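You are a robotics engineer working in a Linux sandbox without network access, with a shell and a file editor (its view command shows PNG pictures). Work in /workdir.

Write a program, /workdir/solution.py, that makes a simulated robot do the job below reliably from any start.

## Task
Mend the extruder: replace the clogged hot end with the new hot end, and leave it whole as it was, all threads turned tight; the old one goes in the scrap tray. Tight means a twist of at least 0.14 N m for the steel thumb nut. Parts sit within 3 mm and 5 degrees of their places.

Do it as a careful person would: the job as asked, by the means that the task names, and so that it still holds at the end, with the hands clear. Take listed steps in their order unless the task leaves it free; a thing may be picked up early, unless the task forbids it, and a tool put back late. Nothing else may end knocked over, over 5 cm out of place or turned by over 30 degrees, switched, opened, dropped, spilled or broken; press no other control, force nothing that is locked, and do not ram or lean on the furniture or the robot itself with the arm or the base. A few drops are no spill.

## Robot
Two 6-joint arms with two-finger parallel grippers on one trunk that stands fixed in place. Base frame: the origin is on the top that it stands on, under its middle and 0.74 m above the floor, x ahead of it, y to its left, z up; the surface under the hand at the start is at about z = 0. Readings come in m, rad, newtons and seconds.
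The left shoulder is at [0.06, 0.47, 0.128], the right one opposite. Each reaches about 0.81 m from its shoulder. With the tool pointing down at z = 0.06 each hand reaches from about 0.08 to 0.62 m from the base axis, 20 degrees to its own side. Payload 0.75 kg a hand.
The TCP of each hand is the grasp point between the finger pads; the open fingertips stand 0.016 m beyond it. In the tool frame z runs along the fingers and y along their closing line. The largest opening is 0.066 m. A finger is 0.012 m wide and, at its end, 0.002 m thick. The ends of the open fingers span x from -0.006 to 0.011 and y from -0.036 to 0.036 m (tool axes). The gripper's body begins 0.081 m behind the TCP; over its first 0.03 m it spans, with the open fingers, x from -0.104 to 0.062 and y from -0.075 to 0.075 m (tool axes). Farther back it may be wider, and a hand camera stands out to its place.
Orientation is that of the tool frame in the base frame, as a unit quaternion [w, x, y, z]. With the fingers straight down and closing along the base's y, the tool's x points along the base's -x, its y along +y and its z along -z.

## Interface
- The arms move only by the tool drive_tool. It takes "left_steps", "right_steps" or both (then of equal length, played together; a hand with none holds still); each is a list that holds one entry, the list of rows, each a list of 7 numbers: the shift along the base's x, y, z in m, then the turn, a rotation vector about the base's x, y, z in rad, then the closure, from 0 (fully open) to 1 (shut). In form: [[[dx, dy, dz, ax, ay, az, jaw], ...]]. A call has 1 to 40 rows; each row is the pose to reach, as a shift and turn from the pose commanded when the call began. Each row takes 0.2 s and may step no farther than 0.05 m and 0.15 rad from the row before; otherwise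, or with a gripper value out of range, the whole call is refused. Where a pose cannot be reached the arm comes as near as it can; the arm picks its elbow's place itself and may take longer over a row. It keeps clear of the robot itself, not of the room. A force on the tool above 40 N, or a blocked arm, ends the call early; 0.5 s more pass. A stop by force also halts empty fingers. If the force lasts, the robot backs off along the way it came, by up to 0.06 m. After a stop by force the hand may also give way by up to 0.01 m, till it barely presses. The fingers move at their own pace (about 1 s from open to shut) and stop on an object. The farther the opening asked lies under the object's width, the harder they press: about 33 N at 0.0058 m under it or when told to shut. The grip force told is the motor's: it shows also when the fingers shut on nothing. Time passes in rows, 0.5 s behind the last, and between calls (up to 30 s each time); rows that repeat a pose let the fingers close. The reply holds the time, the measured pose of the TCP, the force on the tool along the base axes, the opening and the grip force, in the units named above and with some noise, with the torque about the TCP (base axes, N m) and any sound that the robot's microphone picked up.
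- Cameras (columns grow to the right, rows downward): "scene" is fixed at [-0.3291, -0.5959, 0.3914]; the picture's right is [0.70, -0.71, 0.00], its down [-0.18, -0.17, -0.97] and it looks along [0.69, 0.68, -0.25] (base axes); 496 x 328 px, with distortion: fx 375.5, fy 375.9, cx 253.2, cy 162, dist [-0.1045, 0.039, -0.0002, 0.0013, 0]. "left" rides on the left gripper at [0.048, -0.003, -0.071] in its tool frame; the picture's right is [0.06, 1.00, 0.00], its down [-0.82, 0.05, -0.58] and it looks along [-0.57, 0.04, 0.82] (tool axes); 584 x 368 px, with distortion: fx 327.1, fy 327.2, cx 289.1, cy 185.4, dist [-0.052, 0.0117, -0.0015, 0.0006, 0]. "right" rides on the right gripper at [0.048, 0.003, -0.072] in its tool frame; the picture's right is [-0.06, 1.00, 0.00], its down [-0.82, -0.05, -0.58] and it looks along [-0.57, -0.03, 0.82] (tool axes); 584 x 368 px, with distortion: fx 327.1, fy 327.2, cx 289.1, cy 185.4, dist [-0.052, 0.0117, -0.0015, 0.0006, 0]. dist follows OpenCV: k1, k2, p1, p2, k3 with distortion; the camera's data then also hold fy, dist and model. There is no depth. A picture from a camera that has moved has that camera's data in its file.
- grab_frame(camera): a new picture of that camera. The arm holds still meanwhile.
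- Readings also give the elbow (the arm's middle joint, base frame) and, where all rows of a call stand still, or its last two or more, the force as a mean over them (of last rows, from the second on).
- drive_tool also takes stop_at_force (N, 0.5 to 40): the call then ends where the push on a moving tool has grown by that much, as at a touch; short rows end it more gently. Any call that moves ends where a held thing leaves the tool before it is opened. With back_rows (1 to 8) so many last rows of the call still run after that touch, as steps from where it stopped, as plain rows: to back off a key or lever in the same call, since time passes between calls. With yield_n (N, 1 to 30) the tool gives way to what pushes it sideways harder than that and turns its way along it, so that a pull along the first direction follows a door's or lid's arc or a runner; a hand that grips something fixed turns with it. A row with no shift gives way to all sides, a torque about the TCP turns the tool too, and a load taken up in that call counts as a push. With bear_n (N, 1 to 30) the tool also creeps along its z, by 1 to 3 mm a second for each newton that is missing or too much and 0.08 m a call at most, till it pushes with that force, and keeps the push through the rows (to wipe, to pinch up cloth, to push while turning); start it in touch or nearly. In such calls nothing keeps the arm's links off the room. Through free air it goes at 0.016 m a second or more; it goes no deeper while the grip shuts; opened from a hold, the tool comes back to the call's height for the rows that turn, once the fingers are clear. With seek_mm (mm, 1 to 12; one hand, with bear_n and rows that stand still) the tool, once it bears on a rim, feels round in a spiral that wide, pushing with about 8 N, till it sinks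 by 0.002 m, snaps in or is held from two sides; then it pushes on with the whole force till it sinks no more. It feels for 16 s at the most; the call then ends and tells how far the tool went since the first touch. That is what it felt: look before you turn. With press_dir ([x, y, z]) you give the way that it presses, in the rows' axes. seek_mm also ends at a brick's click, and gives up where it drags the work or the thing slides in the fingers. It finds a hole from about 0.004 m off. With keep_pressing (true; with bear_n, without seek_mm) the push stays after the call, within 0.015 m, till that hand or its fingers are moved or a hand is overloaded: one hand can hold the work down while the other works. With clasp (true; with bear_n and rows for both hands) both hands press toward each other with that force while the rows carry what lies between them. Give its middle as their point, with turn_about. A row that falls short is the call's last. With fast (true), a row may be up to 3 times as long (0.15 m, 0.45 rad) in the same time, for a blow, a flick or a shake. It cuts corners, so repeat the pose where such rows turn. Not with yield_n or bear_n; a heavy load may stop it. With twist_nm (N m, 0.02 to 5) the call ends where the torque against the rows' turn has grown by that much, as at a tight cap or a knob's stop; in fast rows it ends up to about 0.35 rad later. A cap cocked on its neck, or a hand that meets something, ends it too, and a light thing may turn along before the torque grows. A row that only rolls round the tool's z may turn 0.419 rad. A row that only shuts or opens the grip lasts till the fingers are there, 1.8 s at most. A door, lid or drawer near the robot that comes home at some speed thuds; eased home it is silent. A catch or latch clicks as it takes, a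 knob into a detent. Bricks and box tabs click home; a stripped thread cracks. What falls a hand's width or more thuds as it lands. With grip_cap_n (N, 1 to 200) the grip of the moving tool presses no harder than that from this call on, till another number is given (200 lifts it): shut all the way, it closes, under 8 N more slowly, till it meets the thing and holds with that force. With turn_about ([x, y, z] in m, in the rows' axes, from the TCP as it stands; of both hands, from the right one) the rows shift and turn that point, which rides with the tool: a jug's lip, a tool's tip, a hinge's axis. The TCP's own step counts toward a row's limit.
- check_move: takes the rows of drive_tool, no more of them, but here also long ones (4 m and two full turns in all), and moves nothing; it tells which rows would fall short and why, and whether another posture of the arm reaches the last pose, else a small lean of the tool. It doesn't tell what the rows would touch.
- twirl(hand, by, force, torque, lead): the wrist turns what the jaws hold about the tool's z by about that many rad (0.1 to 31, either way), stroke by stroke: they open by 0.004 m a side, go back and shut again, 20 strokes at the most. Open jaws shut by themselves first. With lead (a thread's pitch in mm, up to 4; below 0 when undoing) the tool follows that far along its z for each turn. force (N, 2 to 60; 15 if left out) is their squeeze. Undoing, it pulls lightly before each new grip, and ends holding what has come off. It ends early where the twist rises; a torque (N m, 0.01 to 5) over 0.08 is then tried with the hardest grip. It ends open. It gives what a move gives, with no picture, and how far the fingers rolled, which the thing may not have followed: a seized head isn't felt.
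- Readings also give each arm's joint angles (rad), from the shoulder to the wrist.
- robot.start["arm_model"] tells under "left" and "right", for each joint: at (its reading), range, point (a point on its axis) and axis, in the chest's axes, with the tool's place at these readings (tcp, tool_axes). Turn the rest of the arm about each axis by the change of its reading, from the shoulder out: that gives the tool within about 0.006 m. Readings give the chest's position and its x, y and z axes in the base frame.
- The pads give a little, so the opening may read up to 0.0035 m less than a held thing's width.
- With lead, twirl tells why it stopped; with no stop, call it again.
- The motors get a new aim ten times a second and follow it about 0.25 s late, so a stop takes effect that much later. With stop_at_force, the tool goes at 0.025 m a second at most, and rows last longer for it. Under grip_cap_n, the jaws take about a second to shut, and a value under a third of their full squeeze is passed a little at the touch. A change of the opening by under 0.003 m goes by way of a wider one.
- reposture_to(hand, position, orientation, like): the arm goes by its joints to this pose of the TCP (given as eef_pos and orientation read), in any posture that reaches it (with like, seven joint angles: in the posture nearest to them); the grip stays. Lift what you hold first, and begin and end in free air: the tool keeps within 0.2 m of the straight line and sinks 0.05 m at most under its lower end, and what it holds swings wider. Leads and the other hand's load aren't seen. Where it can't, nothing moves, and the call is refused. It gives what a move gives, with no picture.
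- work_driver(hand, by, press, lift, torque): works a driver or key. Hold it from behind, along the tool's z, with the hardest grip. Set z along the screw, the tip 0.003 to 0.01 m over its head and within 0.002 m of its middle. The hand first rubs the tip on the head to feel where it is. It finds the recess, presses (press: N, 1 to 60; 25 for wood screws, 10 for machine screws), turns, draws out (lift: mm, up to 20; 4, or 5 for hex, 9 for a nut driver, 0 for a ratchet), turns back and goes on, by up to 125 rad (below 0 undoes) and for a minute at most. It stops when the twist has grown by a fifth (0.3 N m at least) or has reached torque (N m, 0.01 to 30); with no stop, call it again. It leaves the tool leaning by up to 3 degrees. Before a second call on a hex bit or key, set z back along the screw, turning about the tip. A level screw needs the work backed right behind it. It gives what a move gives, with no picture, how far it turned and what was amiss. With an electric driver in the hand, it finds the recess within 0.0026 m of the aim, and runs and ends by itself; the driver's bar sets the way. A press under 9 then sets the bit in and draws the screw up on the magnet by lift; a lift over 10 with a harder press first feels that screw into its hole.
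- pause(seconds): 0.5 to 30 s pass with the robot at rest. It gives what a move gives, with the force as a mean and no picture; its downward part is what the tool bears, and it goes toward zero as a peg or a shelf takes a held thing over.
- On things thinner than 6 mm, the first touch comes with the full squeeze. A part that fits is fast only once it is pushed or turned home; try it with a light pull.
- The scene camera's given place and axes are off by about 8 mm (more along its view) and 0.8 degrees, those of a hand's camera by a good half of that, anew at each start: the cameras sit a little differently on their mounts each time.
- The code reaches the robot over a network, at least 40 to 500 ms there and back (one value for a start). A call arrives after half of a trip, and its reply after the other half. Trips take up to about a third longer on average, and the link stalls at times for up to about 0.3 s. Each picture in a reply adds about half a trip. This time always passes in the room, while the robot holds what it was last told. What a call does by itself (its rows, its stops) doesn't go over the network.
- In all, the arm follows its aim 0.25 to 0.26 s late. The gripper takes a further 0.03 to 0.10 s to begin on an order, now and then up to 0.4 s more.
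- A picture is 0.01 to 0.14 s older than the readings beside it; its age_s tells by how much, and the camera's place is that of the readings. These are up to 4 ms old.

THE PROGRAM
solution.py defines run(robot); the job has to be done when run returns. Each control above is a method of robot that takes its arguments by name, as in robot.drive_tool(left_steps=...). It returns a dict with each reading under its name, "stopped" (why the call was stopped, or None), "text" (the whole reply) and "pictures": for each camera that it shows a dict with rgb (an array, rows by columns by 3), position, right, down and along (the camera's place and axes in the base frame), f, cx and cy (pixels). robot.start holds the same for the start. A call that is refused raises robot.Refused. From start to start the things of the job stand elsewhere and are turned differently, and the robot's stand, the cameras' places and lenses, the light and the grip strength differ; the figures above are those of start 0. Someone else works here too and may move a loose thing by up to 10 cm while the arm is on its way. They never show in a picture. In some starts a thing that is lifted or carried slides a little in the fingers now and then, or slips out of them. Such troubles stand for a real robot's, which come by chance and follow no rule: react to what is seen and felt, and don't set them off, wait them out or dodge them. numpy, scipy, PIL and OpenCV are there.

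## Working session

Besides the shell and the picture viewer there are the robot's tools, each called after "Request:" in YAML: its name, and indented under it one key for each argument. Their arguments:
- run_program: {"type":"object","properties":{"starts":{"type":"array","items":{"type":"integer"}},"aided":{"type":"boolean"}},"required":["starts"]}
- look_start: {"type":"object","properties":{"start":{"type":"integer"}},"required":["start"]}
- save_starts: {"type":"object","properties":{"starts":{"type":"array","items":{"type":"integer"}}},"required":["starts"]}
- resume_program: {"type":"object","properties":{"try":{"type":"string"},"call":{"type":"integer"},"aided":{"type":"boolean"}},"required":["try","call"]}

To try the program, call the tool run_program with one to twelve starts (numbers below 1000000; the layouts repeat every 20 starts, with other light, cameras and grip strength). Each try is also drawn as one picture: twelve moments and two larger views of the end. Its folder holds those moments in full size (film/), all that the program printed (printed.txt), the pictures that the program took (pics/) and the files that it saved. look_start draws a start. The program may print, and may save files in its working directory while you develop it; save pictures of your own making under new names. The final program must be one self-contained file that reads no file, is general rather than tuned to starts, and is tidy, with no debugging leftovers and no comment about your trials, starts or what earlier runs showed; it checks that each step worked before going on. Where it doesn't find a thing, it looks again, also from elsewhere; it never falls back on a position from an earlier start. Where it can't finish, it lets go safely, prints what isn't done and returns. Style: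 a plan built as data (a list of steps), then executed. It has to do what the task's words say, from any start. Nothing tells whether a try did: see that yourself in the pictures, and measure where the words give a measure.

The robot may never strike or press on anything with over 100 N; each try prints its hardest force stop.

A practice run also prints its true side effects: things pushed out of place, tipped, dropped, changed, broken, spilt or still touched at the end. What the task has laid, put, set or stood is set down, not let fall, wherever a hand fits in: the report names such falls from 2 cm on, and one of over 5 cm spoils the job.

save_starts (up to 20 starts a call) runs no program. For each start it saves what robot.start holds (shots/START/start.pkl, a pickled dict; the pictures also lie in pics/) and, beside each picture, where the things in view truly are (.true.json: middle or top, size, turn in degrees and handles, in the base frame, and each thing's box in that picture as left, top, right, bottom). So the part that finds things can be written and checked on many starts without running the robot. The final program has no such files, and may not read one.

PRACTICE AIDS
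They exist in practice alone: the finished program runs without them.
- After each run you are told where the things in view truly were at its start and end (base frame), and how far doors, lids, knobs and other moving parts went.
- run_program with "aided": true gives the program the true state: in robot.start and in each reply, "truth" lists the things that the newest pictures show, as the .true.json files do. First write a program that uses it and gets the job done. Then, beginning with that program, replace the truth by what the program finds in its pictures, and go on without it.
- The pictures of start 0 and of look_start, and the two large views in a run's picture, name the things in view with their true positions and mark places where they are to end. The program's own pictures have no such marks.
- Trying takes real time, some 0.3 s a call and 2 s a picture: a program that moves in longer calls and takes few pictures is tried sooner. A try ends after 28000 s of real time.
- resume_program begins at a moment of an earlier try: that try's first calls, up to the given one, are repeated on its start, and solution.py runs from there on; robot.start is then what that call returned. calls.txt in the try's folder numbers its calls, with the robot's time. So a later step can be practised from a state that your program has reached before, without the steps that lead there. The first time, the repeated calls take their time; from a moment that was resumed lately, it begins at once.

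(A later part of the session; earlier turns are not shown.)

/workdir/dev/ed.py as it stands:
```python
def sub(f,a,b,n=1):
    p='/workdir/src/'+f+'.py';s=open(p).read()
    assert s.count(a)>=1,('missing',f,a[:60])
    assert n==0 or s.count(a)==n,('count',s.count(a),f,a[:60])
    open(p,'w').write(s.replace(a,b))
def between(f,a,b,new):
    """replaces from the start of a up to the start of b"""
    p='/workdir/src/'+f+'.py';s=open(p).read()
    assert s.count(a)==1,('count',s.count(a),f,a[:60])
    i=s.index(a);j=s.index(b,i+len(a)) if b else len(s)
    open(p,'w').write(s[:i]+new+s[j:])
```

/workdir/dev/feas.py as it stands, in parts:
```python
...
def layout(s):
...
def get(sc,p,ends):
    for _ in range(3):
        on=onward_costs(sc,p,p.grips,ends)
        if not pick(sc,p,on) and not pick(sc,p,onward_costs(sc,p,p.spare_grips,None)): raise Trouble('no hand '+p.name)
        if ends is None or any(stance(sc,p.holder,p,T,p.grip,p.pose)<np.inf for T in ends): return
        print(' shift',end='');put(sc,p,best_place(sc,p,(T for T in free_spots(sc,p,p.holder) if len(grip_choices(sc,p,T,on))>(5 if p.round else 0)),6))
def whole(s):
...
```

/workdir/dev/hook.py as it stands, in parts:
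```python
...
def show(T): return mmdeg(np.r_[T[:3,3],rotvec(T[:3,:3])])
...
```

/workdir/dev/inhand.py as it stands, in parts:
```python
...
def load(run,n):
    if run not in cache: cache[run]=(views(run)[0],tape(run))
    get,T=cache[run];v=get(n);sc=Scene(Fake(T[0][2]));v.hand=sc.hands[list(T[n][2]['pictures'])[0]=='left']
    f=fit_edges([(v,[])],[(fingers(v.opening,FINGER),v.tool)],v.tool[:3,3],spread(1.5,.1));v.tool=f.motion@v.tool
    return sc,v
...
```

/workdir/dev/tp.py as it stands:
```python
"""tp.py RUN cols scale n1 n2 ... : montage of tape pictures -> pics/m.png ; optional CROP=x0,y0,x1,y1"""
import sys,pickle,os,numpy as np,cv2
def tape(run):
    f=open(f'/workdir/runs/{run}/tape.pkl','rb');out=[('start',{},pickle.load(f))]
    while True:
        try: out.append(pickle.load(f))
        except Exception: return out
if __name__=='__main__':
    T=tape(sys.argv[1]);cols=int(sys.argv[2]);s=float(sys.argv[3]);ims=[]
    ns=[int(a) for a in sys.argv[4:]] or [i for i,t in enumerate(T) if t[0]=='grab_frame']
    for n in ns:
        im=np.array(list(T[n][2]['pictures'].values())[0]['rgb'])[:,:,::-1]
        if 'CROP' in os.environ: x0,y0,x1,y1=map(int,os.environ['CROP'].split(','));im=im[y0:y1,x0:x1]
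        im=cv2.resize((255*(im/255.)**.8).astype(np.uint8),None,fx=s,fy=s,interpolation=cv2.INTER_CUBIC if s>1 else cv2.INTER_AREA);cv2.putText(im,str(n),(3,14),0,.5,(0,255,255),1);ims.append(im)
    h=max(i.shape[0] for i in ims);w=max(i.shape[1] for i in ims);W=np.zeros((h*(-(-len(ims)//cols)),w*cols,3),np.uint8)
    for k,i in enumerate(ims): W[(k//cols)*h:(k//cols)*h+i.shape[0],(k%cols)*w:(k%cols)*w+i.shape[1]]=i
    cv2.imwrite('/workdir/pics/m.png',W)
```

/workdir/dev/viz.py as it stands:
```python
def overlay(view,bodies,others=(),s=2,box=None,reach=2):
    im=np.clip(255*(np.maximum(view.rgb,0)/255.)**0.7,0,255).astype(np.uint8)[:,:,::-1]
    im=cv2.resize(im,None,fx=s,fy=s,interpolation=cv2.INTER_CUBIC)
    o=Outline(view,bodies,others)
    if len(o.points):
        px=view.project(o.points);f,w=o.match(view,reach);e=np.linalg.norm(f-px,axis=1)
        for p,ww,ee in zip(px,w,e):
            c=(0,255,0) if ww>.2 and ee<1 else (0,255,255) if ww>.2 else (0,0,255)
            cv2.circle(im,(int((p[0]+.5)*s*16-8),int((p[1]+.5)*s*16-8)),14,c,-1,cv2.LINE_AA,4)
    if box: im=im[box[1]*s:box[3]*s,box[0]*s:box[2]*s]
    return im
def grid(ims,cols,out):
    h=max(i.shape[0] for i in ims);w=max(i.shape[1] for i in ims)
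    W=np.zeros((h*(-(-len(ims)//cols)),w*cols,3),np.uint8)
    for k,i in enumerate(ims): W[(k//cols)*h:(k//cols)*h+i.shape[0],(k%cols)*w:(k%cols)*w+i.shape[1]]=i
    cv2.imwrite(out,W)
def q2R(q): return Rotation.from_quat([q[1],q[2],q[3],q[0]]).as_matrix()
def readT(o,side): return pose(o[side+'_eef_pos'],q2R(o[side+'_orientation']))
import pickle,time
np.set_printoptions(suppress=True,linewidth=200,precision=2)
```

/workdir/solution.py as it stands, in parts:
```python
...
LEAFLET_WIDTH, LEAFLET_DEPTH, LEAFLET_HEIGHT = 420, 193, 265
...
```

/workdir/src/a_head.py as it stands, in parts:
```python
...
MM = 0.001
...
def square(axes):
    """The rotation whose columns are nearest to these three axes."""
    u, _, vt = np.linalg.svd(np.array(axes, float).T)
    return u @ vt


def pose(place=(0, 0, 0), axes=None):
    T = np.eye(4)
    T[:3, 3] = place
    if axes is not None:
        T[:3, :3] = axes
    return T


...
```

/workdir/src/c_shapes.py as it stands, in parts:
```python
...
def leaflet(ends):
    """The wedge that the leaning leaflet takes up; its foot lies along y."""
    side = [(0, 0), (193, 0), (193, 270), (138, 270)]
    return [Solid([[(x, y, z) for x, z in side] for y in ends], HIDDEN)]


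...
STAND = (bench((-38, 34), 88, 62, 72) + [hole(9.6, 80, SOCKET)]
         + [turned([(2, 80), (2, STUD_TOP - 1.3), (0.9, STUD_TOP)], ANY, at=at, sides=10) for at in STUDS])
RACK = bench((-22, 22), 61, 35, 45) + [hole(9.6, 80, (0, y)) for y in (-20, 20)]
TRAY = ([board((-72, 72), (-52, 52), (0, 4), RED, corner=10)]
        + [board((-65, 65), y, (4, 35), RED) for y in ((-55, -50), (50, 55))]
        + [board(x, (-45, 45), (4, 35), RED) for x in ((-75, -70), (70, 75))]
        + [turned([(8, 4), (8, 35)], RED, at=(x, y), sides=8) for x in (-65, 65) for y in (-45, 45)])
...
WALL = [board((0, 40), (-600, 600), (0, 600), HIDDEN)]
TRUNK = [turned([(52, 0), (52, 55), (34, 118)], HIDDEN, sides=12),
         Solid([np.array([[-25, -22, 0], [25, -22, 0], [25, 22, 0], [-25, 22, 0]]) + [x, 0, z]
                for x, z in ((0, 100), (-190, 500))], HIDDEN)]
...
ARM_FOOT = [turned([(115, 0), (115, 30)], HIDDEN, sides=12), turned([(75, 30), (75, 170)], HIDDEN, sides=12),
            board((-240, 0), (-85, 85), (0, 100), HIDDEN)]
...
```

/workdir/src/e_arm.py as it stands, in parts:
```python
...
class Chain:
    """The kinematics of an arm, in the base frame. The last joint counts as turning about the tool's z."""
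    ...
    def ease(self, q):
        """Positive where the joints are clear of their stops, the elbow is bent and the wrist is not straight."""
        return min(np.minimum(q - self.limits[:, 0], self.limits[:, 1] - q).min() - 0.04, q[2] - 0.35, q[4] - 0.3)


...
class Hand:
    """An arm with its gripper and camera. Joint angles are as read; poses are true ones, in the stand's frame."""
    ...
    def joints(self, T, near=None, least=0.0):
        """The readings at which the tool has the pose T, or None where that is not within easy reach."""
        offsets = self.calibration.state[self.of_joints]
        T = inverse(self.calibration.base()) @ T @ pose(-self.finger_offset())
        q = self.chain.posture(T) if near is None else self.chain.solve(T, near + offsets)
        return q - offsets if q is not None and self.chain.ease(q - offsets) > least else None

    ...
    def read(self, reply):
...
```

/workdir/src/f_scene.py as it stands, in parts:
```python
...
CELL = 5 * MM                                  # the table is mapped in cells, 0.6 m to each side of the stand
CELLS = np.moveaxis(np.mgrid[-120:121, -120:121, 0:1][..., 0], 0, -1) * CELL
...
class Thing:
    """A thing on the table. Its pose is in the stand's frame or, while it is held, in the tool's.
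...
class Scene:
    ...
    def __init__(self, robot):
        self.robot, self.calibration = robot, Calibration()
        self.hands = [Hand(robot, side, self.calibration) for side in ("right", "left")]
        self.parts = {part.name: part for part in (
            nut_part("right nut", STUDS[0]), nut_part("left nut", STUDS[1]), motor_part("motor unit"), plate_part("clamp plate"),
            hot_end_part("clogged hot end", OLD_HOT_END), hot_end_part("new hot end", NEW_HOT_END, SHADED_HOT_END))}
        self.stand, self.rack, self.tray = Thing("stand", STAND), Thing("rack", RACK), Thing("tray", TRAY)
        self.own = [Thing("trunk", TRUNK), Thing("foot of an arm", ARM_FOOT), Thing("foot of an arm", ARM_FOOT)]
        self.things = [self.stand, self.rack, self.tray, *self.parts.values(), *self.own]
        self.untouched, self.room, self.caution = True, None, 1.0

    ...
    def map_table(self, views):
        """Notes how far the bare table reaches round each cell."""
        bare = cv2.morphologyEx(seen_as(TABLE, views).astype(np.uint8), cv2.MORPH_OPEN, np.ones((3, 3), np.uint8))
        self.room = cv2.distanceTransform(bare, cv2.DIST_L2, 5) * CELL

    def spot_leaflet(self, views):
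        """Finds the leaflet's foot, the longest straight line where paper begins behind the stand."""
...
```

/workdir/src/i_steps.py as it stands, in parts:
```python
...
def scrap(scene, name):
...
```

```bash
cd /workdir && cat dev/feas.py dev/env.py dev/res.py dev/hook.py build.py; ls runs | tail -20
```

```text
exec(open('/workdir/dev/env.py').read())
import json,sys
_n=note
def note(*a): pass
def layout(s):
    th={}
    for c in ['scene','left','right']:
        for t in json.load(open(f'/workdir/shots/{s}/pics/000_{c}.true.json'))['things']: th.setdefault(t['name'],t)
    st=pickle.load(open(f'/workdir/shots/{s}/start.pkl','rb'));sc=Scene(Fake(st));S=np.array(th['motor unit']['centre'])*[1,1,0]
    sc.take_frame(pose(S));B=sc.calibration.base()
    def at(t,yaw=0,z=0): return B@pose([*t['centre'][:2],z],rot([0,0,(t['yaw']+yaw)*DEG]))
    sc.rack.pose=place_mm(30,-220,0);sc.tray.pose=at(th.get('scrap tray') or dict(centre=[.2,.3],yaw=-90));sc.rack.found=sc.tray.found=True
    if 'extruder leaflet' in th: sc.things.append(Thing('leaflet',leaflet((-210,210)),at(th['extruder leaflet'],90)@place_mm(-LEAFLET_DEPTH/2,0,0)))
    p=sc.parts['new hot end']
    if 'new hot end' in th:
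        t=th['new hot end'];T=place_mm(0,0,0,t['yaw']+90)@p.rest;p.pose=shifted(T,carry(B,t['centre'])*[1,1,0]-carry(T,p.middle)*[1,1,0]+(t['centre'][2]-.011)*UP);p.found=True
    c=CELLS.reshape(-1,3);b=carry(inverse(B),c)
    bare=(b[:,0]>-.15)&(b[:,0]<.68)&(np.abs(b[:,1])<.6)&(np.linalg.norm(b[:,:2]-[.55,-.49],axis=1)>.12)
    for t in sc.things:
        if t.pose is not None: bare&=t.gap(c+2*MM*UP,.02)>0
    sc.room=cv2.distanceTransform(bare.reshape(241,241).astype(np.uint8),cv2.DIST_L2,5)*CELL
    for h in sc.hands: h.q=h.joints(overhead(sc,h,250,400,310))
    return sc
def go(sc,h,T,tag):
    q=h.joints(T);ok=q is not None and route(sc,h,q) is not None
    if not ok: print(' NOROUTE',tag,end='')
    if q is not None: h.q=q
def pick(sc,p,on):
    c=grip_choices(sc,p,p.pose,on)
    if not c: return False
    h,p.pose,g=c[0];T=p.pose@g.pose;h.opening=FULL_OPENING;go(sc,h,T@BACK,'pick');h.q=h.joints(T,h.q);rise=p.rise+8*MM if p.near_seat() else .022;take_hold(h,p,g);h.opening=g.width;h.q=h.joints(shifted(T,rise*UP),h.q);return True
def put(sc,p,T,up=.018):
    h=p.holder;go(sc,h,shifted(T,up*UP)@inverse(p.pose),'put');h.q=h.joints(T@inverse(p.pose),h.q);h.let_go();h.opening=FULL_OPENING;h.q=h.joints(h.tool()@BACK,h.q)
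    print(' %s:%s(%d,%d)'%(p.name[:5],h.side[0],*(p.centre()[:2]/MM)),end='')
    go(sc,h,overhead(sc,h,250,400,310),'park')
def get(sc,p,ends):
    for _ in range(3):
        on=onward_costs(sc,p,p.grips,ends)
        if not pick(sc,p,on) and not pick(sc,p,onward_costs(sc,p,p.spare_grips,None)): raise Trouble('no hand '+p.name)
        if ends is None or any(stance(sc,p.holder,p,T,p.grip,p.pose)<np.inf for T in ends): return
        print(' shift',end='');put(sc,p,best_place(sc,p,(T for T in free_spots(sc,p,p.holder) if len(grip_choices(sc,p,T,on))>(5 if p.round else 0)),6))
def whole(s):
    sc=layout(s);P=sc.parts;t=time.time();print(s,end='')
    try:
        for n in ('right nut','left nut'):
            p=P[n];h=nut_hand(sc,p);go(sc,h,round_nut(h,p,38*MM,STROKE/2),'nut');h.q=h.joints(round_nut(h,p,0,-STROKE/2));p.pose=h.tool()@inverse(p.grips[0].pose);take_hold(h,p,p.grips[0]);h.opening=.019;h.q=h.joints(shifted(h.tool(),.028*UP),h.q);put(sc,p,best_place(sc,p,free_spots(sc,p,h),16))
        for n in ('motor unit','clamp plate'):
            p=P[n];get(sc,p,None);put(sc,p,best_place(sc,p,free_spots(sc,p,p.holder),16))
        p=P['clogged hot end'];get(sc,p,list(places_in_tray(sc,p)));put(sc,p,best_place(sc,p,places_in_tray(sc,p)),.05)
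        for n in ('new hot end','clamp plate','motor unit','right nut','left nut'):
            p=P[n]
            if p.pose is None: print(' (no hot end)',end='');continue
            get(sc,p,p.turned(p.seat)[::6 if 'nut' in n else 1]);put(sc,p,best_place(sc,p,p.turned(p.seat)),p.rise+.018);p.pose=p.seat
    except Trouble as e: print(' FAIL',e,end='')
    print(' %.0fs'%(time.time()-t),flush=True)
if __name__=='__main__':
    for s in sys.argv[1:]: whole(int(s))
import sys;sys.path.insert(0,'/workdir');sys.path.insert(0,'/workdir/dev')
from build import build
exec(compile(build('dev'),'sol','exec'))
from tp import tape
exec(open('/workdir/dev/viz.py').read())
def note(*a): print(*a)
class Fake:
    class Refused(Exception): pass
    def __init__(s,start): s.start=start

def views(run):
    T=tape(run);f=open(f'/workdir/runs/{run}/views.pkl','rb');D={}
    while True:
        try: n,side,P,tool,op=pickle.load(f)
        except Exception: break
        D[n]=(side,P,tool,op)
    def get(n):
        side,P,tool,op=D[n];v=View(T[n][2]['pictures'][side]);v.pose=P;v.tool=tool;v.opening=op;v.n=n;return v
    return get,sorted(D)
def scene_of(run):
    T=tape(run);sc=Scene(Fake(T[0][2]));sc.calibration.state=pickle.load(open(f'/workdir/runs/{run}/state.pkl','rb'));get,ns=views(run);V=[]
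    for n in ns:
        v=get(n);v.hand=sc.hands[list(T[n][2]['pictures'])[0]=='left'];V.append(v)
    return sc,V

def known(run,k):
    """the scene as it was known before plan step k"""
    T=tape(run);K=pickle.load(open(f'/workdir/runs/{run}/known{k:02d}.pkl','rb'));sc=Scene(Fake(T[0][2]))
    sc.calibration.state,sc.calibration.covariance,sc.room,sc.untouched=K['state'],K['cov'],K['room'],K['untouched']
    for i,(name,P,found,box) in enumerate(K['things']):
        if i>=len(sc.things):
            sc.things.append(Thing(name,{'trunk':TRUNK,'foot of an arm':ARM_FOOT}.get(name) or leaflet(box[:,1]/MM),P))
        sc.things[i].pose,sc.things[i].found=P,found
    for h,(q,aim,sag,cl,pk,op) in zip(sc.hands,K['hands']): h.q,h.aim,h.sag,h.closure,h.parked,h.opening=q,aim,sag,cl,pk,op
    sc.tape=T
    return sc
def plan_view(sc,extra=(),out='/workdir/pics/m.png',s=3):
    im=np.zeros((241,241,3),np.uint8);im[sc.room>0]=(70,110,70);im=cv2.resize(im[::-1,::-1],None,fx=s,fy=s,interpolation=cv2.INTER_NEAREST)
    def dots(P,c):
        for p in P: cv2.circle(im,(int((120.5-p[1]/CELL)*s),int((120.5-p[0]/CELL)*s)),0,c,-1)
    for t in sc.things:
        if t.pose is not None: dots(carry(t.where(),t.points[::1+len(t.points)//3000]),(255,255,255) if t.name not in sc.parts else (0,200,255))
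    for P,c in extra: dots(P,c)
    if out: cv2.imwrite(out,im)
    return im
"""res.py RUN STEP [extra.py]: solution.py that carries on from plan step STEP of that run (use resume_program with the printed call)"""
import sys,pickle,zlib,base64,numpy as np
sys.path.insert(0,'/workdir');sys.path.insert(0,'/workdir/dev')
from build import build
run,step=sys.argv[1],int(sys.argv[2])
import os
start=pickle.load(open(f'/workdir/runs/{os.environ.get("FIRST",run)}/tape.pkl','rb'))
for p in start['pictures'].values(): p['rgb']=np.zeros_like(np.asarray(p['rgb']))
K=pickle.load(open(f'/workdir/runs/{run}/known{step:02d}.pkl','rb'))
blob=base64.b64encode(zlib.compress(pickle.dumps((start,K),4))).decode()
src=build('dev')+f'''
import zlib,base64
_start,_K=_pk.loads(zlib.decompress(base64.b64decode("{blob}")))
_init=Scene.__init__
def _resumed(sc,robot):
    robot.start=_start;robot.n=_K['n'];_init(sc,robot);K=_K;c=sc.calibration
    c.state,c.covariance,sc.room,sc.untouched=K['state'],K['cov'],K['room'],K['untouched']
    mean,info=c.state.copy(),np.linalg.inv(c.covariance)
    class Prior(np.ndarray):
        def __matmul__(s,x): return np.asarray(s)@(x-mean)
    c.prior=info.view(Prior);c.prior.__class__.copy=lambda s: np.array(s)
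    for i,(name,P,found,box) in enumerate(K['things']):
        if i>=len(sc.things): sc.things.append(Thing(name,leaflet(box[:,1]/MM),P))
        sc.things[i].pose,sc.things[i].found=P,found
    for h,(q,aim,sag,cl,pk,op) in zip(sc.hands,K['hands']): h.q,h.aim,h.sag,h.closure,h.parked,h.opening=q,aim,sag,cl,pk,op
Scene.__init__=_resumed
PLAN=PLAN[{step}:]
'''
if len(sys.argv)>3: src+=open(sys.argv[3]).read()
compile(src,'s','exec');open('/workdir/solution.py','w').write(src);print('resume',run,'at call',K['n'])

# ---- dev only
import pickle as _pk, time as _time, os as _os
np.set_printoptions(suppress=True,linewidth=220,precision=2)
def note(*a): print(*a,file=open('log.txt','a'))
def mmdeg(t): return (np.r_[np.array(t[:3])/MM,np.array(t[3:])/DEG]).round(2)
def show(T): return mmdeg(np.r_[T[:3,3],rotvec(T[:3,:3])])
class Tape:
    def __init__(s,r):
        s.r=r;s.start=r.start;s.Refused=r.Refused;s.n=0;s.t=r.start['time'];s.f=open('tape.pkl','wb');_pk.dump(r.start,s.f)
    def __getattr__(s,k):
        def call(**kw):
            s.n+=1
            try: o=getattr(s.r,k)(**kw)
            except s.r.Refused as e:
                note('REFUSED',k,e);raise
            s.t=o.get('time',s.t)
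            _pk.dump((k,kw,o),s.f);s.f.flush()
            if k!='grab_frame':
                side=kw.get('hand') or ('left' if 'left_steps' in kw else 'right')
                extra=[l for l in o['text'].split('\n') if not l.startswith(('left_','right_','chest','time','left joints allow','right joints allow'))]
                note(' #%d %.0fs'%(s.n,s.t),k[:5],side[0],len(kw[side+'_steps'][0]) if k=='drive_tool' else '',{a:b for a,b in kw.items() if not a.endswith('steps') and a!='hand'} or '','F',o.get(side+'_force'),'Tz',o.get(side+'_ft_torque',[0]*3)[2],'w',o.get(side+'_gripper_width'),o.get(side+'_gripper_force'),o['stopped'] or '',extra or '')
            else: note(' #%d pic'%s.n,kw['camera'])
            return o
        return call

_place=Hand.place
def _rec(self,view):
    _place(self,view)
    if isinstance(self.robot,Tape) and view.rgb is not self.blank.rgb:
        if not hasattr(view,'n'): view.n=self.robot.n
        with open('views.pkl','ab') as f: _pk.dump((view.n,self.side,view.pose,view.tool,view.opening),f)
    return view
Hand.place=_rec

def keep(sc,number):
    """pickles what is known before each step (for offline work)"""
    _pk.dump(dict(n=sc.robot.n,state=sc.calibration.state,cov=sc.calibration.covariance,room=sc.room,untouched=sc.untouched,
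        things=[(t.name,t.pose,t.found,t.box) for t in sc.things],hands=[(h.q,h.aim,h.sag,h.closure,h.parked,h.opening) for h in sc.hands]),open('known%02d.pkl'%number,'wb'))

def report(action,trouble,n):
    import traceback
    note('TROUBLE',action.__name__,trouble);print('trouble',n,action.__name__,str(trouble)[:90])
    if not isinstance(trouble,Trouble): note(traceback.format_exc());print('  BUG',type(trouble).__name__)
"""build.py [experiment.py] -> solution.py (dev build);  build.py final -> tidy build"""
import sys,glob,re
def source(files): return '\n'.join(open(f).read().rstrip('\n')+'\n' for f in files)
def build(arg):
    src=source(sorted(glob.glob('/workdir/src/*.py')))
    if arg=='final':
        src=''.join(l for l in src.splitlines(True) if not l.lstrip().startswith('#DEV'))
        return re.sub(r'\n{4,}','\n\n\n',src)
    src=re.sub(r'#DEV ','',src)+open('/workdir/dev/hook.py').read()
    if arg and arg!='dev': src+='\n'+open(arg).read()
    return src
if __name__=='__main__':
    s=build(sys.argv[1] if len(sys.argv)>1 else None);compile(s,'solution.py','exec');open('/workdir/solution.py','w').write(s);print(len(s.splitlines()),'lines')
023_start33
024_start33
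025_start33
026_start33
027_start33
028_start33
029_start33
030_start40
030_start41
030_start42
030_start43
030_start45
030_start46
031_start46
032_start44
032_start47
032_start48
032_start49
032_start50
032_start62
```

```bash
cd /workdir && cat > /tmp/w.py <<'E'
exec(open('/workdir/dev/env.py').read())
ims=[]
for r in ['030_start40','030_start41','030_start42','030_start43','030_start45','030_start46','032_start44','032_start47','032_start48','032_start49','032_start50','032_start62']:
    K=pickle.load(open(f'/workdir/runs/{r}/known04.pkl','rb'))
    room=K['room'];bare=room>0
    far=np.array([CELLS[np.flatnonzero(bare[:,j]).max(),j,0] for j in range(241) if bare[:,j].any()])
    print(r,K['state'][-3:].round(3),np.percentile(far,[50,80,90,95,100]).round(3), (bare.sum(1)>10).nonzero()[0].max()*5-600)
    ims.append(cv2.resize((bare[::-1,::-1]*255).astype(np.uint8),None,fx=1.3,fy=1.3))
cv2.imwrite('/workdir/pics/m.png',np.vstack([np.hstack(ims[i:i+4]) for i in (0,4,8)]))
E
OMP_NUM_THREADS=1 python /tmp/w.py
```

```text
030_start40 [-0.3   0.09  0.  ] [0.43 0.43 0.43 0.43 0.44] 435
030_start41 [-0.2  -0.01  0.01] [0.43 0.44 0.44 0.44 0.44] 440
030_start42 [-0.16  0.04  0.  ] [0.42 0.43 0.43 0.43 0.43] 435
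030_start43 [-0.15  0.09 -0.  ] [0.44 0.44 0.44 0.44 0.44] 440
030_start45 [-0.16 -0.06 -0.  ] [0.43 0.43 0.43 0.43 0.43] 435
030_start46 [-0.26  0.09  0.  ] [0.43 0.43 0.43 0.43 0.44] 435
032_start44 [-0.24 -0.01  0.  ] [0.43 0.43 0.43 0.44 0.44] 440
032_start47 [-0.2   0.09  0.  ] [0.45 0.45 0.45 0.45 0.45] 445
032_start48 [-0.15  0.09 -0.02] [0.44 0.44 0.44 0.44 0.44] 440
032_start49 [-0.26  0.09  0.01] [0.43 0.43 0.43 0.43 0.43] 435
032_start50 [-0.25 -0.01 -0.  ] [0.43 0.43 0.43 0.43 0.44] 435
032_start62 [-0.16  0.04 -0.  ] [0.43 0.43 0.43 0.43 0.43] 435
```

View /workdir/pics/m.png

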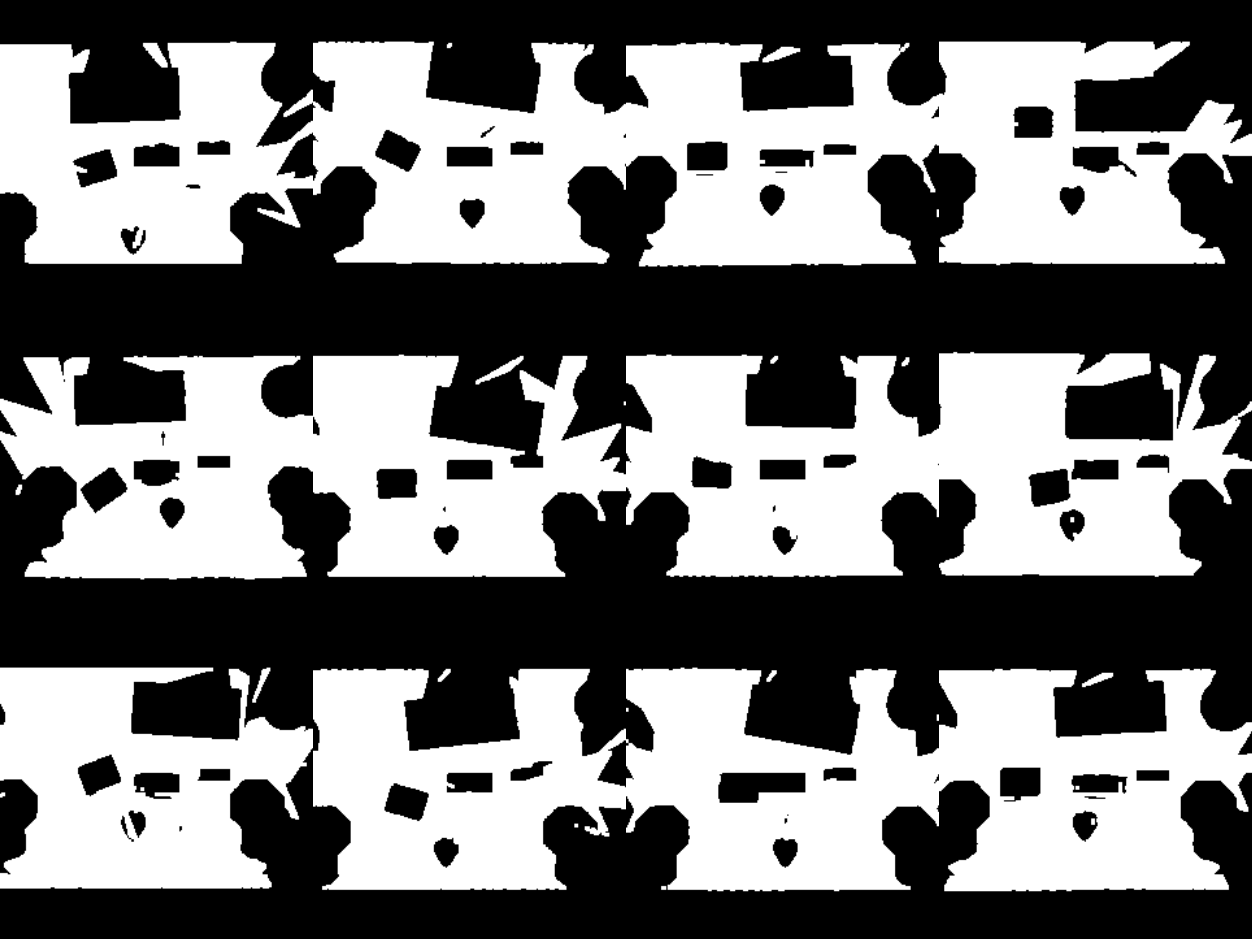

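```bash
cd /workdir && cat > /tmp/e.py <<'E'
import sys;sys.path.insert(0,'dev')
from ed import *
sub('f_scene','''        self.stand, self.rack, self.tray = Thing("stand", STAND), Thing("rack", RACK), Thing("tray", TRAY)
''','''        self.stand, self.rack, self.tray = Thing("stand", STAND), Thing("rack", RACK), Thing("tray", TRAY)
        self.wall = Thing("wall", WALL)
''')
sub('f_scene','*self.parts.values(), *self.own]','*self.parts.values(), *self.own, self.wall]')
sub('f_scene','''        """Notes how far the bare table reaches round each cell."""''','''        """Notes how far the bare table reaches round each cell; the wall stands where it ends."""''')
sub('f_scene','''        self.room = cv2.distanceTransform(bare, cv2.DIST_L2, 5) * CELL
''','''        self.room = cv2.distanceTransform(bare, cv2.DIST_L2, 5) * CELL
        self.wall.pose = pose([CELLS[bare.sum(1) > 10, 0, 0].max(), 0, 0])
''')
E
python /tmp/e.py && python - <<'E'
import re
s=open('/workdir/dev/feas.py').read()
s=s.replace('-LEAFLET_DEPTH/2','-96.5').replace("(b[:,0]>-.15)&(b[:,0]<.68)&","(np.abs(c[:,0])<.43)&").replace("    for h in sc.hands: h.q=h.joints(overhead","    sc.wall.pose=pose([.435,0,0])\n    for h in sc.hands: h.q=h.joints(overhead")
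s=s.replace("""def whole(s):
    sc=layout(s);P=sc.parts;t=time.time();print(s,end='')""","""def whole(s,caution=1.0):
    sc=layout(s);sc.caution=caution;P=sc.parts;t=time.time();print(s,caution,end='')""")
s=s.replace("""    except Trouble as e: print(' FAIL',e,end='')
""","""    except Trouble as e:
        print(' FAIL',e,end='')
        if caution>.4: print(); return whole(s,{1.0:.7,.7:.5,.5:.35}[caution])
""")
open('/workdir/dev/feas.py','w').write(s)
s=open('/workdir/dev/env.py').read()
s=s.replace("""    for i,(name,P,found,box) in enumerate(K['things']):
        if i>=len(sc.things):
            sc.things.append(Thing(name,{'trunk':TRUNK,'foot of an arm':ARM_FOOT}.get(name) or leaflet(box[:,1]/MM),P))
        sc.things[i].pose,sc.things[i].found=P,found""","""    for i,(name,P,found,box) in enumerate(K['things']):
        if name=='leaflet': sc.things.append(Thing(name,leaflet(box[:,1]/MM),P))
        else: sc.things[i].pose,sc.things[i].found=P,found""")
open('/workdir/dev/env.py','w').write(s)
E
grep -n "Thing(\"wall\|self.wall" src/*.py; (OMP_NUM_THREADS=1 timeout 570 python dev/feas.py 0 1 2 3 4 5 6 7 8 9 > /tmp/f0.txt 2>&1 &  OMP_NUM_THREADS=1 timeout 570 python dev/feas.py 10 11 12 13 14 15 16 17 18 19 > /tmp/f1.txt 2>&1; wait); cat /tmp/f0.txt /tmp/f1.txt
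```

```text
src/f_scene.py:134:        self.wall = Thing("wall", WALL)
src/f_scene.py:136:        self.things = [self.stand, self.rack, self.tray, *self.parts.values(), *self.own, self.wall]
src/f_scene.py:225:        self.wall.pose = pose([CELLS[bare.sum(1) > 10, 0, 0].max(), 0, 0])
0 1.0 right:r(-140,0) left :r(-200,-40) motor:r(179,-220) clamp:r(-319,-80) clogg:l(-62,229) new h:r(-9,0) clamp:r(-2,0) motor:r(0,0) right:r(1,-52) left :r(1,51) 22s
1 1.0 right:r(-120,-120) left :l(-140,100) motor:l(-279,140) clamp:l(219,300) clogg:l(30,295) new h:r(-10,0) clamp:l(-2,0) motor:l(0,0) right:r(1,-52) left :l(1,52) 28s
2 1.0 right:r(-139,-80) left :l(-80,160) motor:r(-259,-120) clamp:r(-359,-240) clogg:l(24,289) new h:r(-10,0) clamp:r(-2,0) motor:r(0,0) right:r(1,-52) left :l(1,52) 36s
3 1.0 right:r(-139,-40) left :r(-219,-40) motor:r(-319,-120) clamp:r(139,-459) clogg:r(124,261) shift new h:r(-139,-140) new h:r(-10,0) clamp:r(-2,0) motor:r(0,0) right:r(1,-52) left :r(1,51) 61s
4 1.0 right:r(-120,-120) left :l(-100,140) motor:l(-239,160) clamp:l(159,280) clogg:l(-14,250) shift new h:l(-160,100) new h:l(-9,0) clamp:l(-2,0) motor:l(0,0) right:r(1,-52) left :l(1,52) 54s
5 1.0 right:l(119,80) left :l(-139,80) motor:l(-279,100) clamp:l(79,260) clogg:l(-86,189) shift new h:l(-360,199) new h:l(-10,0) clamp:l(-2,0) motor:l(0,0) right:l(1,-51) left :l(1,52) 42s
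6 1.0 right:r(-140,-20) left :r(-120,-100) motor:r(-259,-80) clamp:r(99,-380) clogg:l(-72,278) shift new h:r(-80,-200) new h:r(-10,0) clamp:r(-2,0) motor:r(0,0) right:r(1,-52) left :r(1,51) 40s
7 1.0 right:r(-120,-40) left :r(-199,-40) motor:r(-319,-80) clamp:r(-159,-160) clogg:l(0,412) new h:r(-9,0) clamp:r(-2,0) motor:r(0,0) right:r(1,-52) left :r(1,51) 19s
8 1.0 right:r(119,-80) left :r(119,-20) motor:r(-339,-120) clamp:r(139,-439) clogg:l(49,412) new h:r(-10,0) clamp:r(-2,0) motor:r(0,0) right:r(1,-52) left :r(1,51) 27s
9 1.0 right:r(-140,-20) left :r(-120,59) motor:r(-239,-100) clamp:r(-359,-180) clogg:l(-50,412) new h:r(-10,0) clamp:r(-2,0) motor:r(0,0) right:r(1,-52) left :r(1,51) 21s
10 1.0 right:r(-140,-120) left :l(-160,100) motor:l(139,300) clamp:l(-279,160) clogg:l(-20,147) shift new h:r(-80,-200) new h:l(-10,0) clamp:l(-2,0) motor:l(0,0) right:r(1,-52) left :l(1,52) 41s
11 1.0 right:r(-120,-80) left :l(-140,120) motor:r(-239,-140) clamp:r(139,-360) clogg:l(-57,218) new h:r(-9,0) clamp:r(-2,0) motor:r(0,0) right:r(1,-52) left :l(1,52) 25s
12 1.0 right:l(-140,60) left :l(79,160) motor:l(159,280) clamp:l(-259,120) clogg:l(-42,176) new h:l(-9,0) clamp:l(-2,0) motor:l(0,0) right:l(1,-51) left :l(1,52) 25s
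13 1.0 right:r(-120,-120) left :r(-220,-40) motor:r(-339,-80) clamp:r(39,-419) clogg:l(-100,412) new h:r(-10,0) clamp:r(-2,0) motor:r(0,0) right:r(1,-52) left :r(1,51) 24s
14 1.0 right:r(-139,-40) left :r(-219,-40) motor:r(239,-240) clamp:r(-159,-160) clogg:l(49,412) shift new h:r(139,-140) new h:r(-10,0) clamp:r(-2,0) motor:r(0,0) right:r(1,-52) left :r(1,51) 50s
15 1.0 right:r(-120,-80) left :l(-100,160) motor:r(-239,-140) clamp:r(159,-240) clogg:l(44,202) shift new h:r(-100,-180) new h:r(-9,0) clamp:r(-2,0) motor:r(0,0) right:r(1,-52) left :l(1,52) 51s
16 1.0 right:r(-140,-60) left :r(-200,-20) motor:r(-299,-100) clamp:r(-120,-180) clogg:l(125,236) shift new h:r(-180,59) new h:r(-10,0) clamp:r(-2,0) motor:r(0,0) right:r(1,-52) left :r(1,51) 50s
17 1.0 right:r(-119,-80) left :l(-99,160) motor:r(-239,-120) clamp:r(239,-320) clogg:r(34,217) shift new h:l(-200,179) new h:l(-9,0) clamp:r(-2,0) motor:r(0,0) right:r(1,-52) left :l(1,52) 44s
18 1.0 right:l(-120,60) left :l(79,160) motor:l(-219,140) clamp:l(-359,140) clogg:l(64,270) new h:r(-10,0) clamp:l(-2,0) motor:l(0,0) right:l(1,-51) left :l(1,52) 25s
19 1.0 right:r(-140,-40) left :r(-140,39) motor:r(-259,-80) clamp:r(-100,-200) clogg:l(108,252) new h:r(-9,0) clamp:r(-2,0) motor:r(0,0) right:r(1,-52) left :r(1,51) 23s
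```

```bash
cd /workdir && python - <<'E'
import sys;sys.path.insert(0,'dev')
from ed import *
sub('f_scene','''        self.wall.pose = pose([CELLS[bare.sum(1) > 10, 0, 0].max(), 0, 0])
''','''        if self.wall.pose is None:
            self.wall.pose = pose([CELLS[bare.sum(1) > 10, 0, 0].max(), 0, 0])
''')
E
python build.py dev
```

```text
1999 lines
```

Request:
run_program:
  starts: [51,52,53,54,55,56]

```text
start 51: the program ran to its end; ended at 1396 s after 695 calls; force stops 0; side effects: none; picture: runs/033_start51/film.png
truly, at the start (base frame, m): new hot end middle [0.364, -0.081, 0.011], turned -51.0 degrees; clamp plate middle [0.248, -0.04, 0.086], turned -90.0 degrees; motor unit middle [0.25, -0.04, 0.117], turned -90.0 degrees; steel thumb nut middle [0.252, 0.012, 0.104], turned -90.0 degrees; steel thumb nut middle [0.252, -0.092, 0.104], turned -90.0 degrees; scrap top [0.195, 0.2, 0.004], turned -96.0 degrees; scrap tray middle [0.195, 0.2, 0.018], turned -96.0 degrees; extruder leaflet middle [0.541, -0.089, 0.133], turned -80.0 degrees
truly, at the end (base frame, m): clamp plate middle [0.248, -0.04, 0.086], turned -90.0 degrees; motor unit middle [0.25, -0.039, 0.117], turned -90.0 degrees; steel thumb nut middle [0.252, 0.012, 0.104], turned -76.0 degrees; steel thumb nut middle [0.252, -0.092, 0.104], turned -159.0 degrees; clogged hot end middle [0.195, 0.187, 0.015], turned 139.0 degrees; scrap top [0.195, 0.196, 0.004], turned -96.0 degrees; scrap tray middle [0.195, 0.196, 0.018], turned -96.0 degrees; yellow filament spool middle [0.55, -0.54, 0.03], turned -65.0 degrees
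trouble 310 scrap the tray is not where it was
trouble 317 scrap the tray is not where it was
The extruder is mended.

start 52: the program ran to its end; ended at 1305 s after 675 calls; force stops 0; side effects: none; picture: runs/033_start52/film.png
truly, at the start (base frame, m): new hot end middle [0.135, 0.001, 0.011], turned 160.0 degrees; clamp plate middle [0.248, 0.06, 0.086], turned -90.0 degrees; motor unit middle [0.25, 0.06, 0.117], turned -90.0 degrees; steel thumb nut middle [0.252, 0.112, 0.104], turned -90.0 degrees; steel thumb nut middle [0.252, 0.008, 0.104], turned -90.0 degrees; clogged hot end middle [0.24, 0.06, 0.06], turned -90.0 degrees; scrap top [0.213, 0.258, 0.004], turned -104.0 degrees; scrap tray middle [0.213, 0.258, 0.018], turned -104.0 degrees; yellow filament spool middle [0.55, -0.44, 0.03], turned -65.0 degrees; extruder leaflet middle [0.526, -0.06, 0.133], turned -101.0 degrees
truly, at the end (base frame, m): new hot end middle [0.24, 0.06, 0.06], turned 98.0 degrees; clamp plate middle [0.247, 0.06, 0.086], turned -90.0 degrees; motor unit middle [0.249, 0.06, 0.117], turned -90.0 degrees; steel thumb nut middle [0.252, 0.112, 0.104], turned 65.0 degrees; steel thumb nut middle [0.252, 0.008, 0.104], turned 150.0 degrees; clogged hot end middle [0.211, 0.225, 0.015], turned -13.0 degrees; scrap top [0.215, 0.252, 0.004], turned -104.0 degrees; scrap tray middle [0.215, 0.252, 0.018], turned -104.0 degrees; yellow filament spool middle [0.55, -0.44, 0.03], turned -65.0 degrees
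The extruder is mended.

start 53: the program crashed; ended at 0 s after 0 calls; force stops 0; side effects: none; picture: runs/033_start53/film.png
truly, at the start (base frame, m): new hot end middle [0.195, -0.082, 0.011], turned -41.0 degrees; clamp plate middle [0.298, -0.09, 0.086], turned -90.0 degrees; motor unit middle [0.3, -0.09, 0.117], turned -90.0 degrees; steel thumb nut middle [0.302, -0.038, 0.104], turned -90.0 degrees; steel thumb nut middle [0.302, -0.142, 0.104], turned -90.0 degrees; scrap top [0.298, 0.129, 0.004], turned -108.0 degrees; extruder leaflet middle [0.476, -0.193, 0.133], turned -84.0 degrees; scrap tray middle [0.298, 0.129, 0.018], turned -108.0 degrees
truly, at the end (base frame, m): new hot end middle [0.195, -0.082, 0.011], turned -41.0 degrees; clamp plate middle [0.298, -0.09, 0.086], turned -90.0 degrees; motor unit middle [0.3, -0.09, 0.117], turned -90.0 degrees; steel thumb nut middle [0.302, -0.038, 0.104], turned -90.0 degrees; steel thumb nut middle [0.302, -0.142, 0.104], turned -90.0 degrees; scrap top [0.298, 0.129, 0.004], turned -108.0 degrees; extruder leaflet middle [0.476, -0.193, 0.133], turned -84.0 degrees; scrap tray middle [0.298, 0.129, 0.018], turned -108.0 degrees
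Traceback (most recent call last):
  File "solution.py", line 1942, in run
    scene = Scene(robot)
  File "solution.py", line 961, in __init__
    self.hands = [Hand(robot, side, self.calibration) for side in ("right", "left")]
                  ~~~~^^^^^^^^^^^^^^^^^^^^^^^^^^^^^^^
  File "solution.py", line 628, in __init__
    self.aim, self.sag = self.q, self.chain.solve(commanded, self.q) - self.q
                                 ~~~~~~~~~~~~~~~~~~~~~~~~~~~~~~~~~~~~^~~~~~~~
TypeError: unsupported operand type(s) for -: 'NoneType' and 'float'

start 54: the program ran to its end; ended at 1187 s after 544 calls; force stops 0; side effects: none; picture: runs/033_start54/film.png
truly, at the start (base frame, m): new hot end middle [0.268, -0.172, 0.011], turned -40.0 degrees; clamp plate middle [0.148, -0.09, 0.086], turned -90.0 degrees; motor unit middle [0.15, -0.09, 0.117], turned -90.0 degrees; steel thumb nut middle [0.152, -0.038, 0.104], turned -90.0 degrees; steel thumb nut middle [0.152, -0.142, 0.104], turned -90.0 degrees; scrap top [0.126, 0.202, 0.004], turned -87.0 degrees; yellow filament spool middle [0.45, -0.59, 0.03], turned -65.0 degrees; extruder leaflet middle [0.442, 0.014, 0.133], turned -81.0 degrees; scrap tray middle [0.126, 0.202, 0.018], turned -87.0 degrees
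truly, at the end (base frame, m): new hot end middle [0.139, -0.089, 0.06], turned -85.0 degrees; clamp plate middle [0.344, -0.302, 0.006], turned 30.0 degrees; motor unit middle [-0.153, -0.206, 0.025], turned -30.0 degrees; steel thumb nut middle [-0.05, -0.127, 0.006], turned -142.0 degrees; steel thumb nut middle [0.03, -0.128, 0.006], turned 126.0 degrees; clogged hot end middle [0.126, 0.204, 0.015], turned 176.0 degrees; scrap top [0.126, 0.203, 0.004], turned -87.0 degrees; scrap tray middle [0.126, 0.203, 0.018], turned -87.0 degrees; yellow filament spool middle [0.45, -0.59, 0.03], turned -65.0 degrees
trouble 471 put_on the clamp plate doesn't lie right in the fingers
trouble 498 put_on the clamp plate has swung in the fingers
trouble 504 put_on the clamp plate has swung in the fingers
trouble 511 put_on the clamp plate has swung in the fingers
trouble 517 put_on the clamp plate has swung in the fingers
trouble 523 put_on the clamp plate has swung in the fingers
trouble 529 put_on the clamp plate has swung in the fingers
Stopped, because the clamp plate has swung in the fingers. Not done: put on the clamp plate; put on the motor unit; screw on the right nut; screw on the left nut; take the hands away.

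start 55: the program ran to its end; ended at 1439 s after 720 calls; force stops 0; side effects: none; picture: runs/033_start55/film.png
truly, at the start (base frame, m): new hot end middle [0.215, -0.282, 0.011], turned 23.0 degrees; clamp plate middle [0.248, -0.04, 0.086], turned -90.0 degrees; motor unit middle [0.25, -0.04, 0.117], turned -90.0 degrees; steel thumb nut middle [0.252, 0.012, 0.104], turned -90.0 degrees; steel thumb nut middle [0.252, -0.092, 0.104], turned -90.0 degrees; clogged hot end middle [0.24, -0.04, 0.06], turned -90.0 degrees; scrap top [0.302, 0.183, 0.004], turned -109.0 degrees; scrap tray middle [0.302, 0.183, 0.018], turned -109.0 degrees; extruder leaflet middle [0.534, 0.047, 0.133], turned -88.0 degrees
truly, at the end (base frame, m): new hot end middle [0.24, -0.039, 0.06], turned 78.0 degrees; clamp plate middle [0.249, -0.039, 0.086], turned -90.0 degrees; motor unit middle [0.251, -0.039, 0.117], turned -90.0 degrees; steel thumb nut middle [0.252, 0.012, 0.104], turned -6.0 degrees; steel thumb nut middle [0.252, -0.092, 0.104], turned 54.0 degrees; clogged hot end middle [0.266, 0.156, 0.015], turned -5.0 degrees; scrap top [0.298, 0.182, 0.004], turned -108.0 degrees; scrap tray middle [0.298, 0.182, 0.018], turned -108.0 degrees; yellow filament spool middle [0.55, -0.54, 0.03], turned -65.0 degrees
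The extruder is mended.

start 56: the program ran to its end; ended at 1528 s after 713 calls; force stops 0; side effects: none; picture: runs/033_start56/film.png
truly, at the start (base frame, m): new hot end middle [0.178, -0.029, 0.011], turned 43.0 degrees; clamp plate middle [0.298, -0.09, 0.086], turned -90.0 degrees; motor unit middle [0.3, -0.09, 0.117], turned -90.0 degrees; steel thumb nut middle [0.302, -0.038, 0.104], turned -90.0 degrees; steel thumb nut middle [0.302, -0.142, 0.104], turned -90.0 degrees; scrap top [0.43, 0.168, 0.004], turned -101.0 degrees; extruder leaflet middle [0.488, -0.217, 0.133], turned -102.0 degrees; scrap tray middle [0.43, 0.168, 0.018], turned -101.0 degrees
truly, at the end (base frame, m): new hot end middle [0.29, -0.09, 0.06], turned 115.0 degrees; clamp plate middle [0.297, -0.089, 0.086], turned -90.0 degrees; motor unit middle [0.299, -0.09, 0.117], turned -90.0 degrees; steel thumb nut middle [0.302, -0.142, 0.104], turned -44.0 degrees; clogged hot end middle [0.426, 0.142, 0.015], turned -9.0 degrees; scrap top [0.43, 0.168, 0.004], turned -101.0 degrees; extruder leaflet middle [0.488, -0.217, 0.133], turned -102.0 degrees; scrap tray middle [0.43, 0.168, 0.018], turned -101.0 degrees
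The extruder is mended.
```

```bash
cd /workdir && ls runs | tail -7
grep -n "TROUBLE\|=====" runs/033_start54/log.txt | cut -c1-150
```

```text
032_start62
033_start51
033_start52
033_start53
033_start54
033_start55
033_start56
1:===== find the extruder 0
9:===== calibrate the right hand 3
66:===== calibrate the left hand 25
99:===== find the tray and the new hot end 38
151:===== take off the right nut 68
287:===== take off the left nut 136
419:===== take off the motor unit 212
492:===== take off the clamp plate 245
567:===== lay the clogged hot end in the scrap tray 278
686:===== put in the new hot end 327
862:===== put on the clamp plate 406
1038:TROUBLE put_on the clamp plate doesn't lie right in the fingers
1125:TROUBLE put_on the clamp plate has swung in the fingers
1142:TROUBLE put_on the clamp plate has swung in the fingers
1179:TROUBLE put_on the clamp plate has swung in the fingers
1196:TROUBLE put_on the clamp plate has swung in the fingers
1213:TROUBLE put_on the clamp plate has swung in the fingers
1230:TROUBLE put_on the clamp plate has swung in the fingers
```

```bash
cd /workdir && cat > /tmp/w.py <<'E'
exec(open('/workdir/dev/env.py').read())
T=tape('033_start53');st=T[0][2]
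for k,v in st.items():
    if k not in('pictures','text','arm_model'): print(k,v)
for side in ('right','left'):
    ch=Chain(st['arm_model'][side],pose(st['chest position'],square(st['chest axes'])))
    print(side,ch.start,show(ch.tool),st['arm_model'][side]['at'],ch.ease(ch.start))
    print(ch.limits)
E
OMP_NUM_THREADS=1 python /tmp/w.py
```

```text
stopped None
time 0.0
left_eef_pos [0.2874, 0.0397, 0.2907]
left_orientation [0.002, 0.003, 1.0, -0.003]
left_force [0.2, 0.4, -1.3]
left_ft_torque [-0.11, -0.07, 0.03]
left_gripper_width 0.066
left_gripper_force 0.0
left_joint angles [1.084, 0.696, 0.0, 0.271, 0.0, 2.168, 1.079]
left_elbow [0.1711, 0.2589, 0.32]
right_eef_pos [0.2996, -0.1868, 0.2922]
right_orientation [-0.003, -0.002, 1.0, -0.005]
right_force [-0.3, 0.8, -0.8]
right_ft_torque [0.01, 0.02, 0.0]
right_gripper_width 0.066
right_gripper_force 0.1
right_joint angles [0.869, 0.075, 0.0, 1.264, 0.0, 1.817, 0.864]
right_elbow [0.1131, -0.4081, 0.423]
chest position [0.0, -0.0001, 0.128]
chest axes [[1.0, -0.0002, 0.0], [0.0002, 1.0, 0.0], [0.0, 0.0, 1.0]]
right [ 0.87  0.07  1.26 -0.    1.82  0.86] [ 299.66 -186.96  292.3     0.32 -179.58    0.95] [0.86882, 0.07453, 0.0, 1.26344, -0.0007, 1.81689, 0.86411] 0.34222000000000025
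[[-3.05  3.05]
 [-1.82  1.22]
 [ 0.03  3.11]
 [-3.05  3.05]
 [-1.83  2.2 ]
 [-3.05  3.05]]
left [ 1.08  0.7   0.27  0.    2.17 -1.08] [287.51  39.54 290.6    0.47 179.75  -0.67] [1.08437, 0.69674, 0.0, 0.26983, 0.00052, 2.16683, 1.07879] -0.08016999999999996
[[-3.05  3.05]
 [-1.82  1.22]
 [ 0.03  3.11]
 [-3.05  3.05]
 [-1.83  2.2 ]
 [-3.05  3.05]]
```

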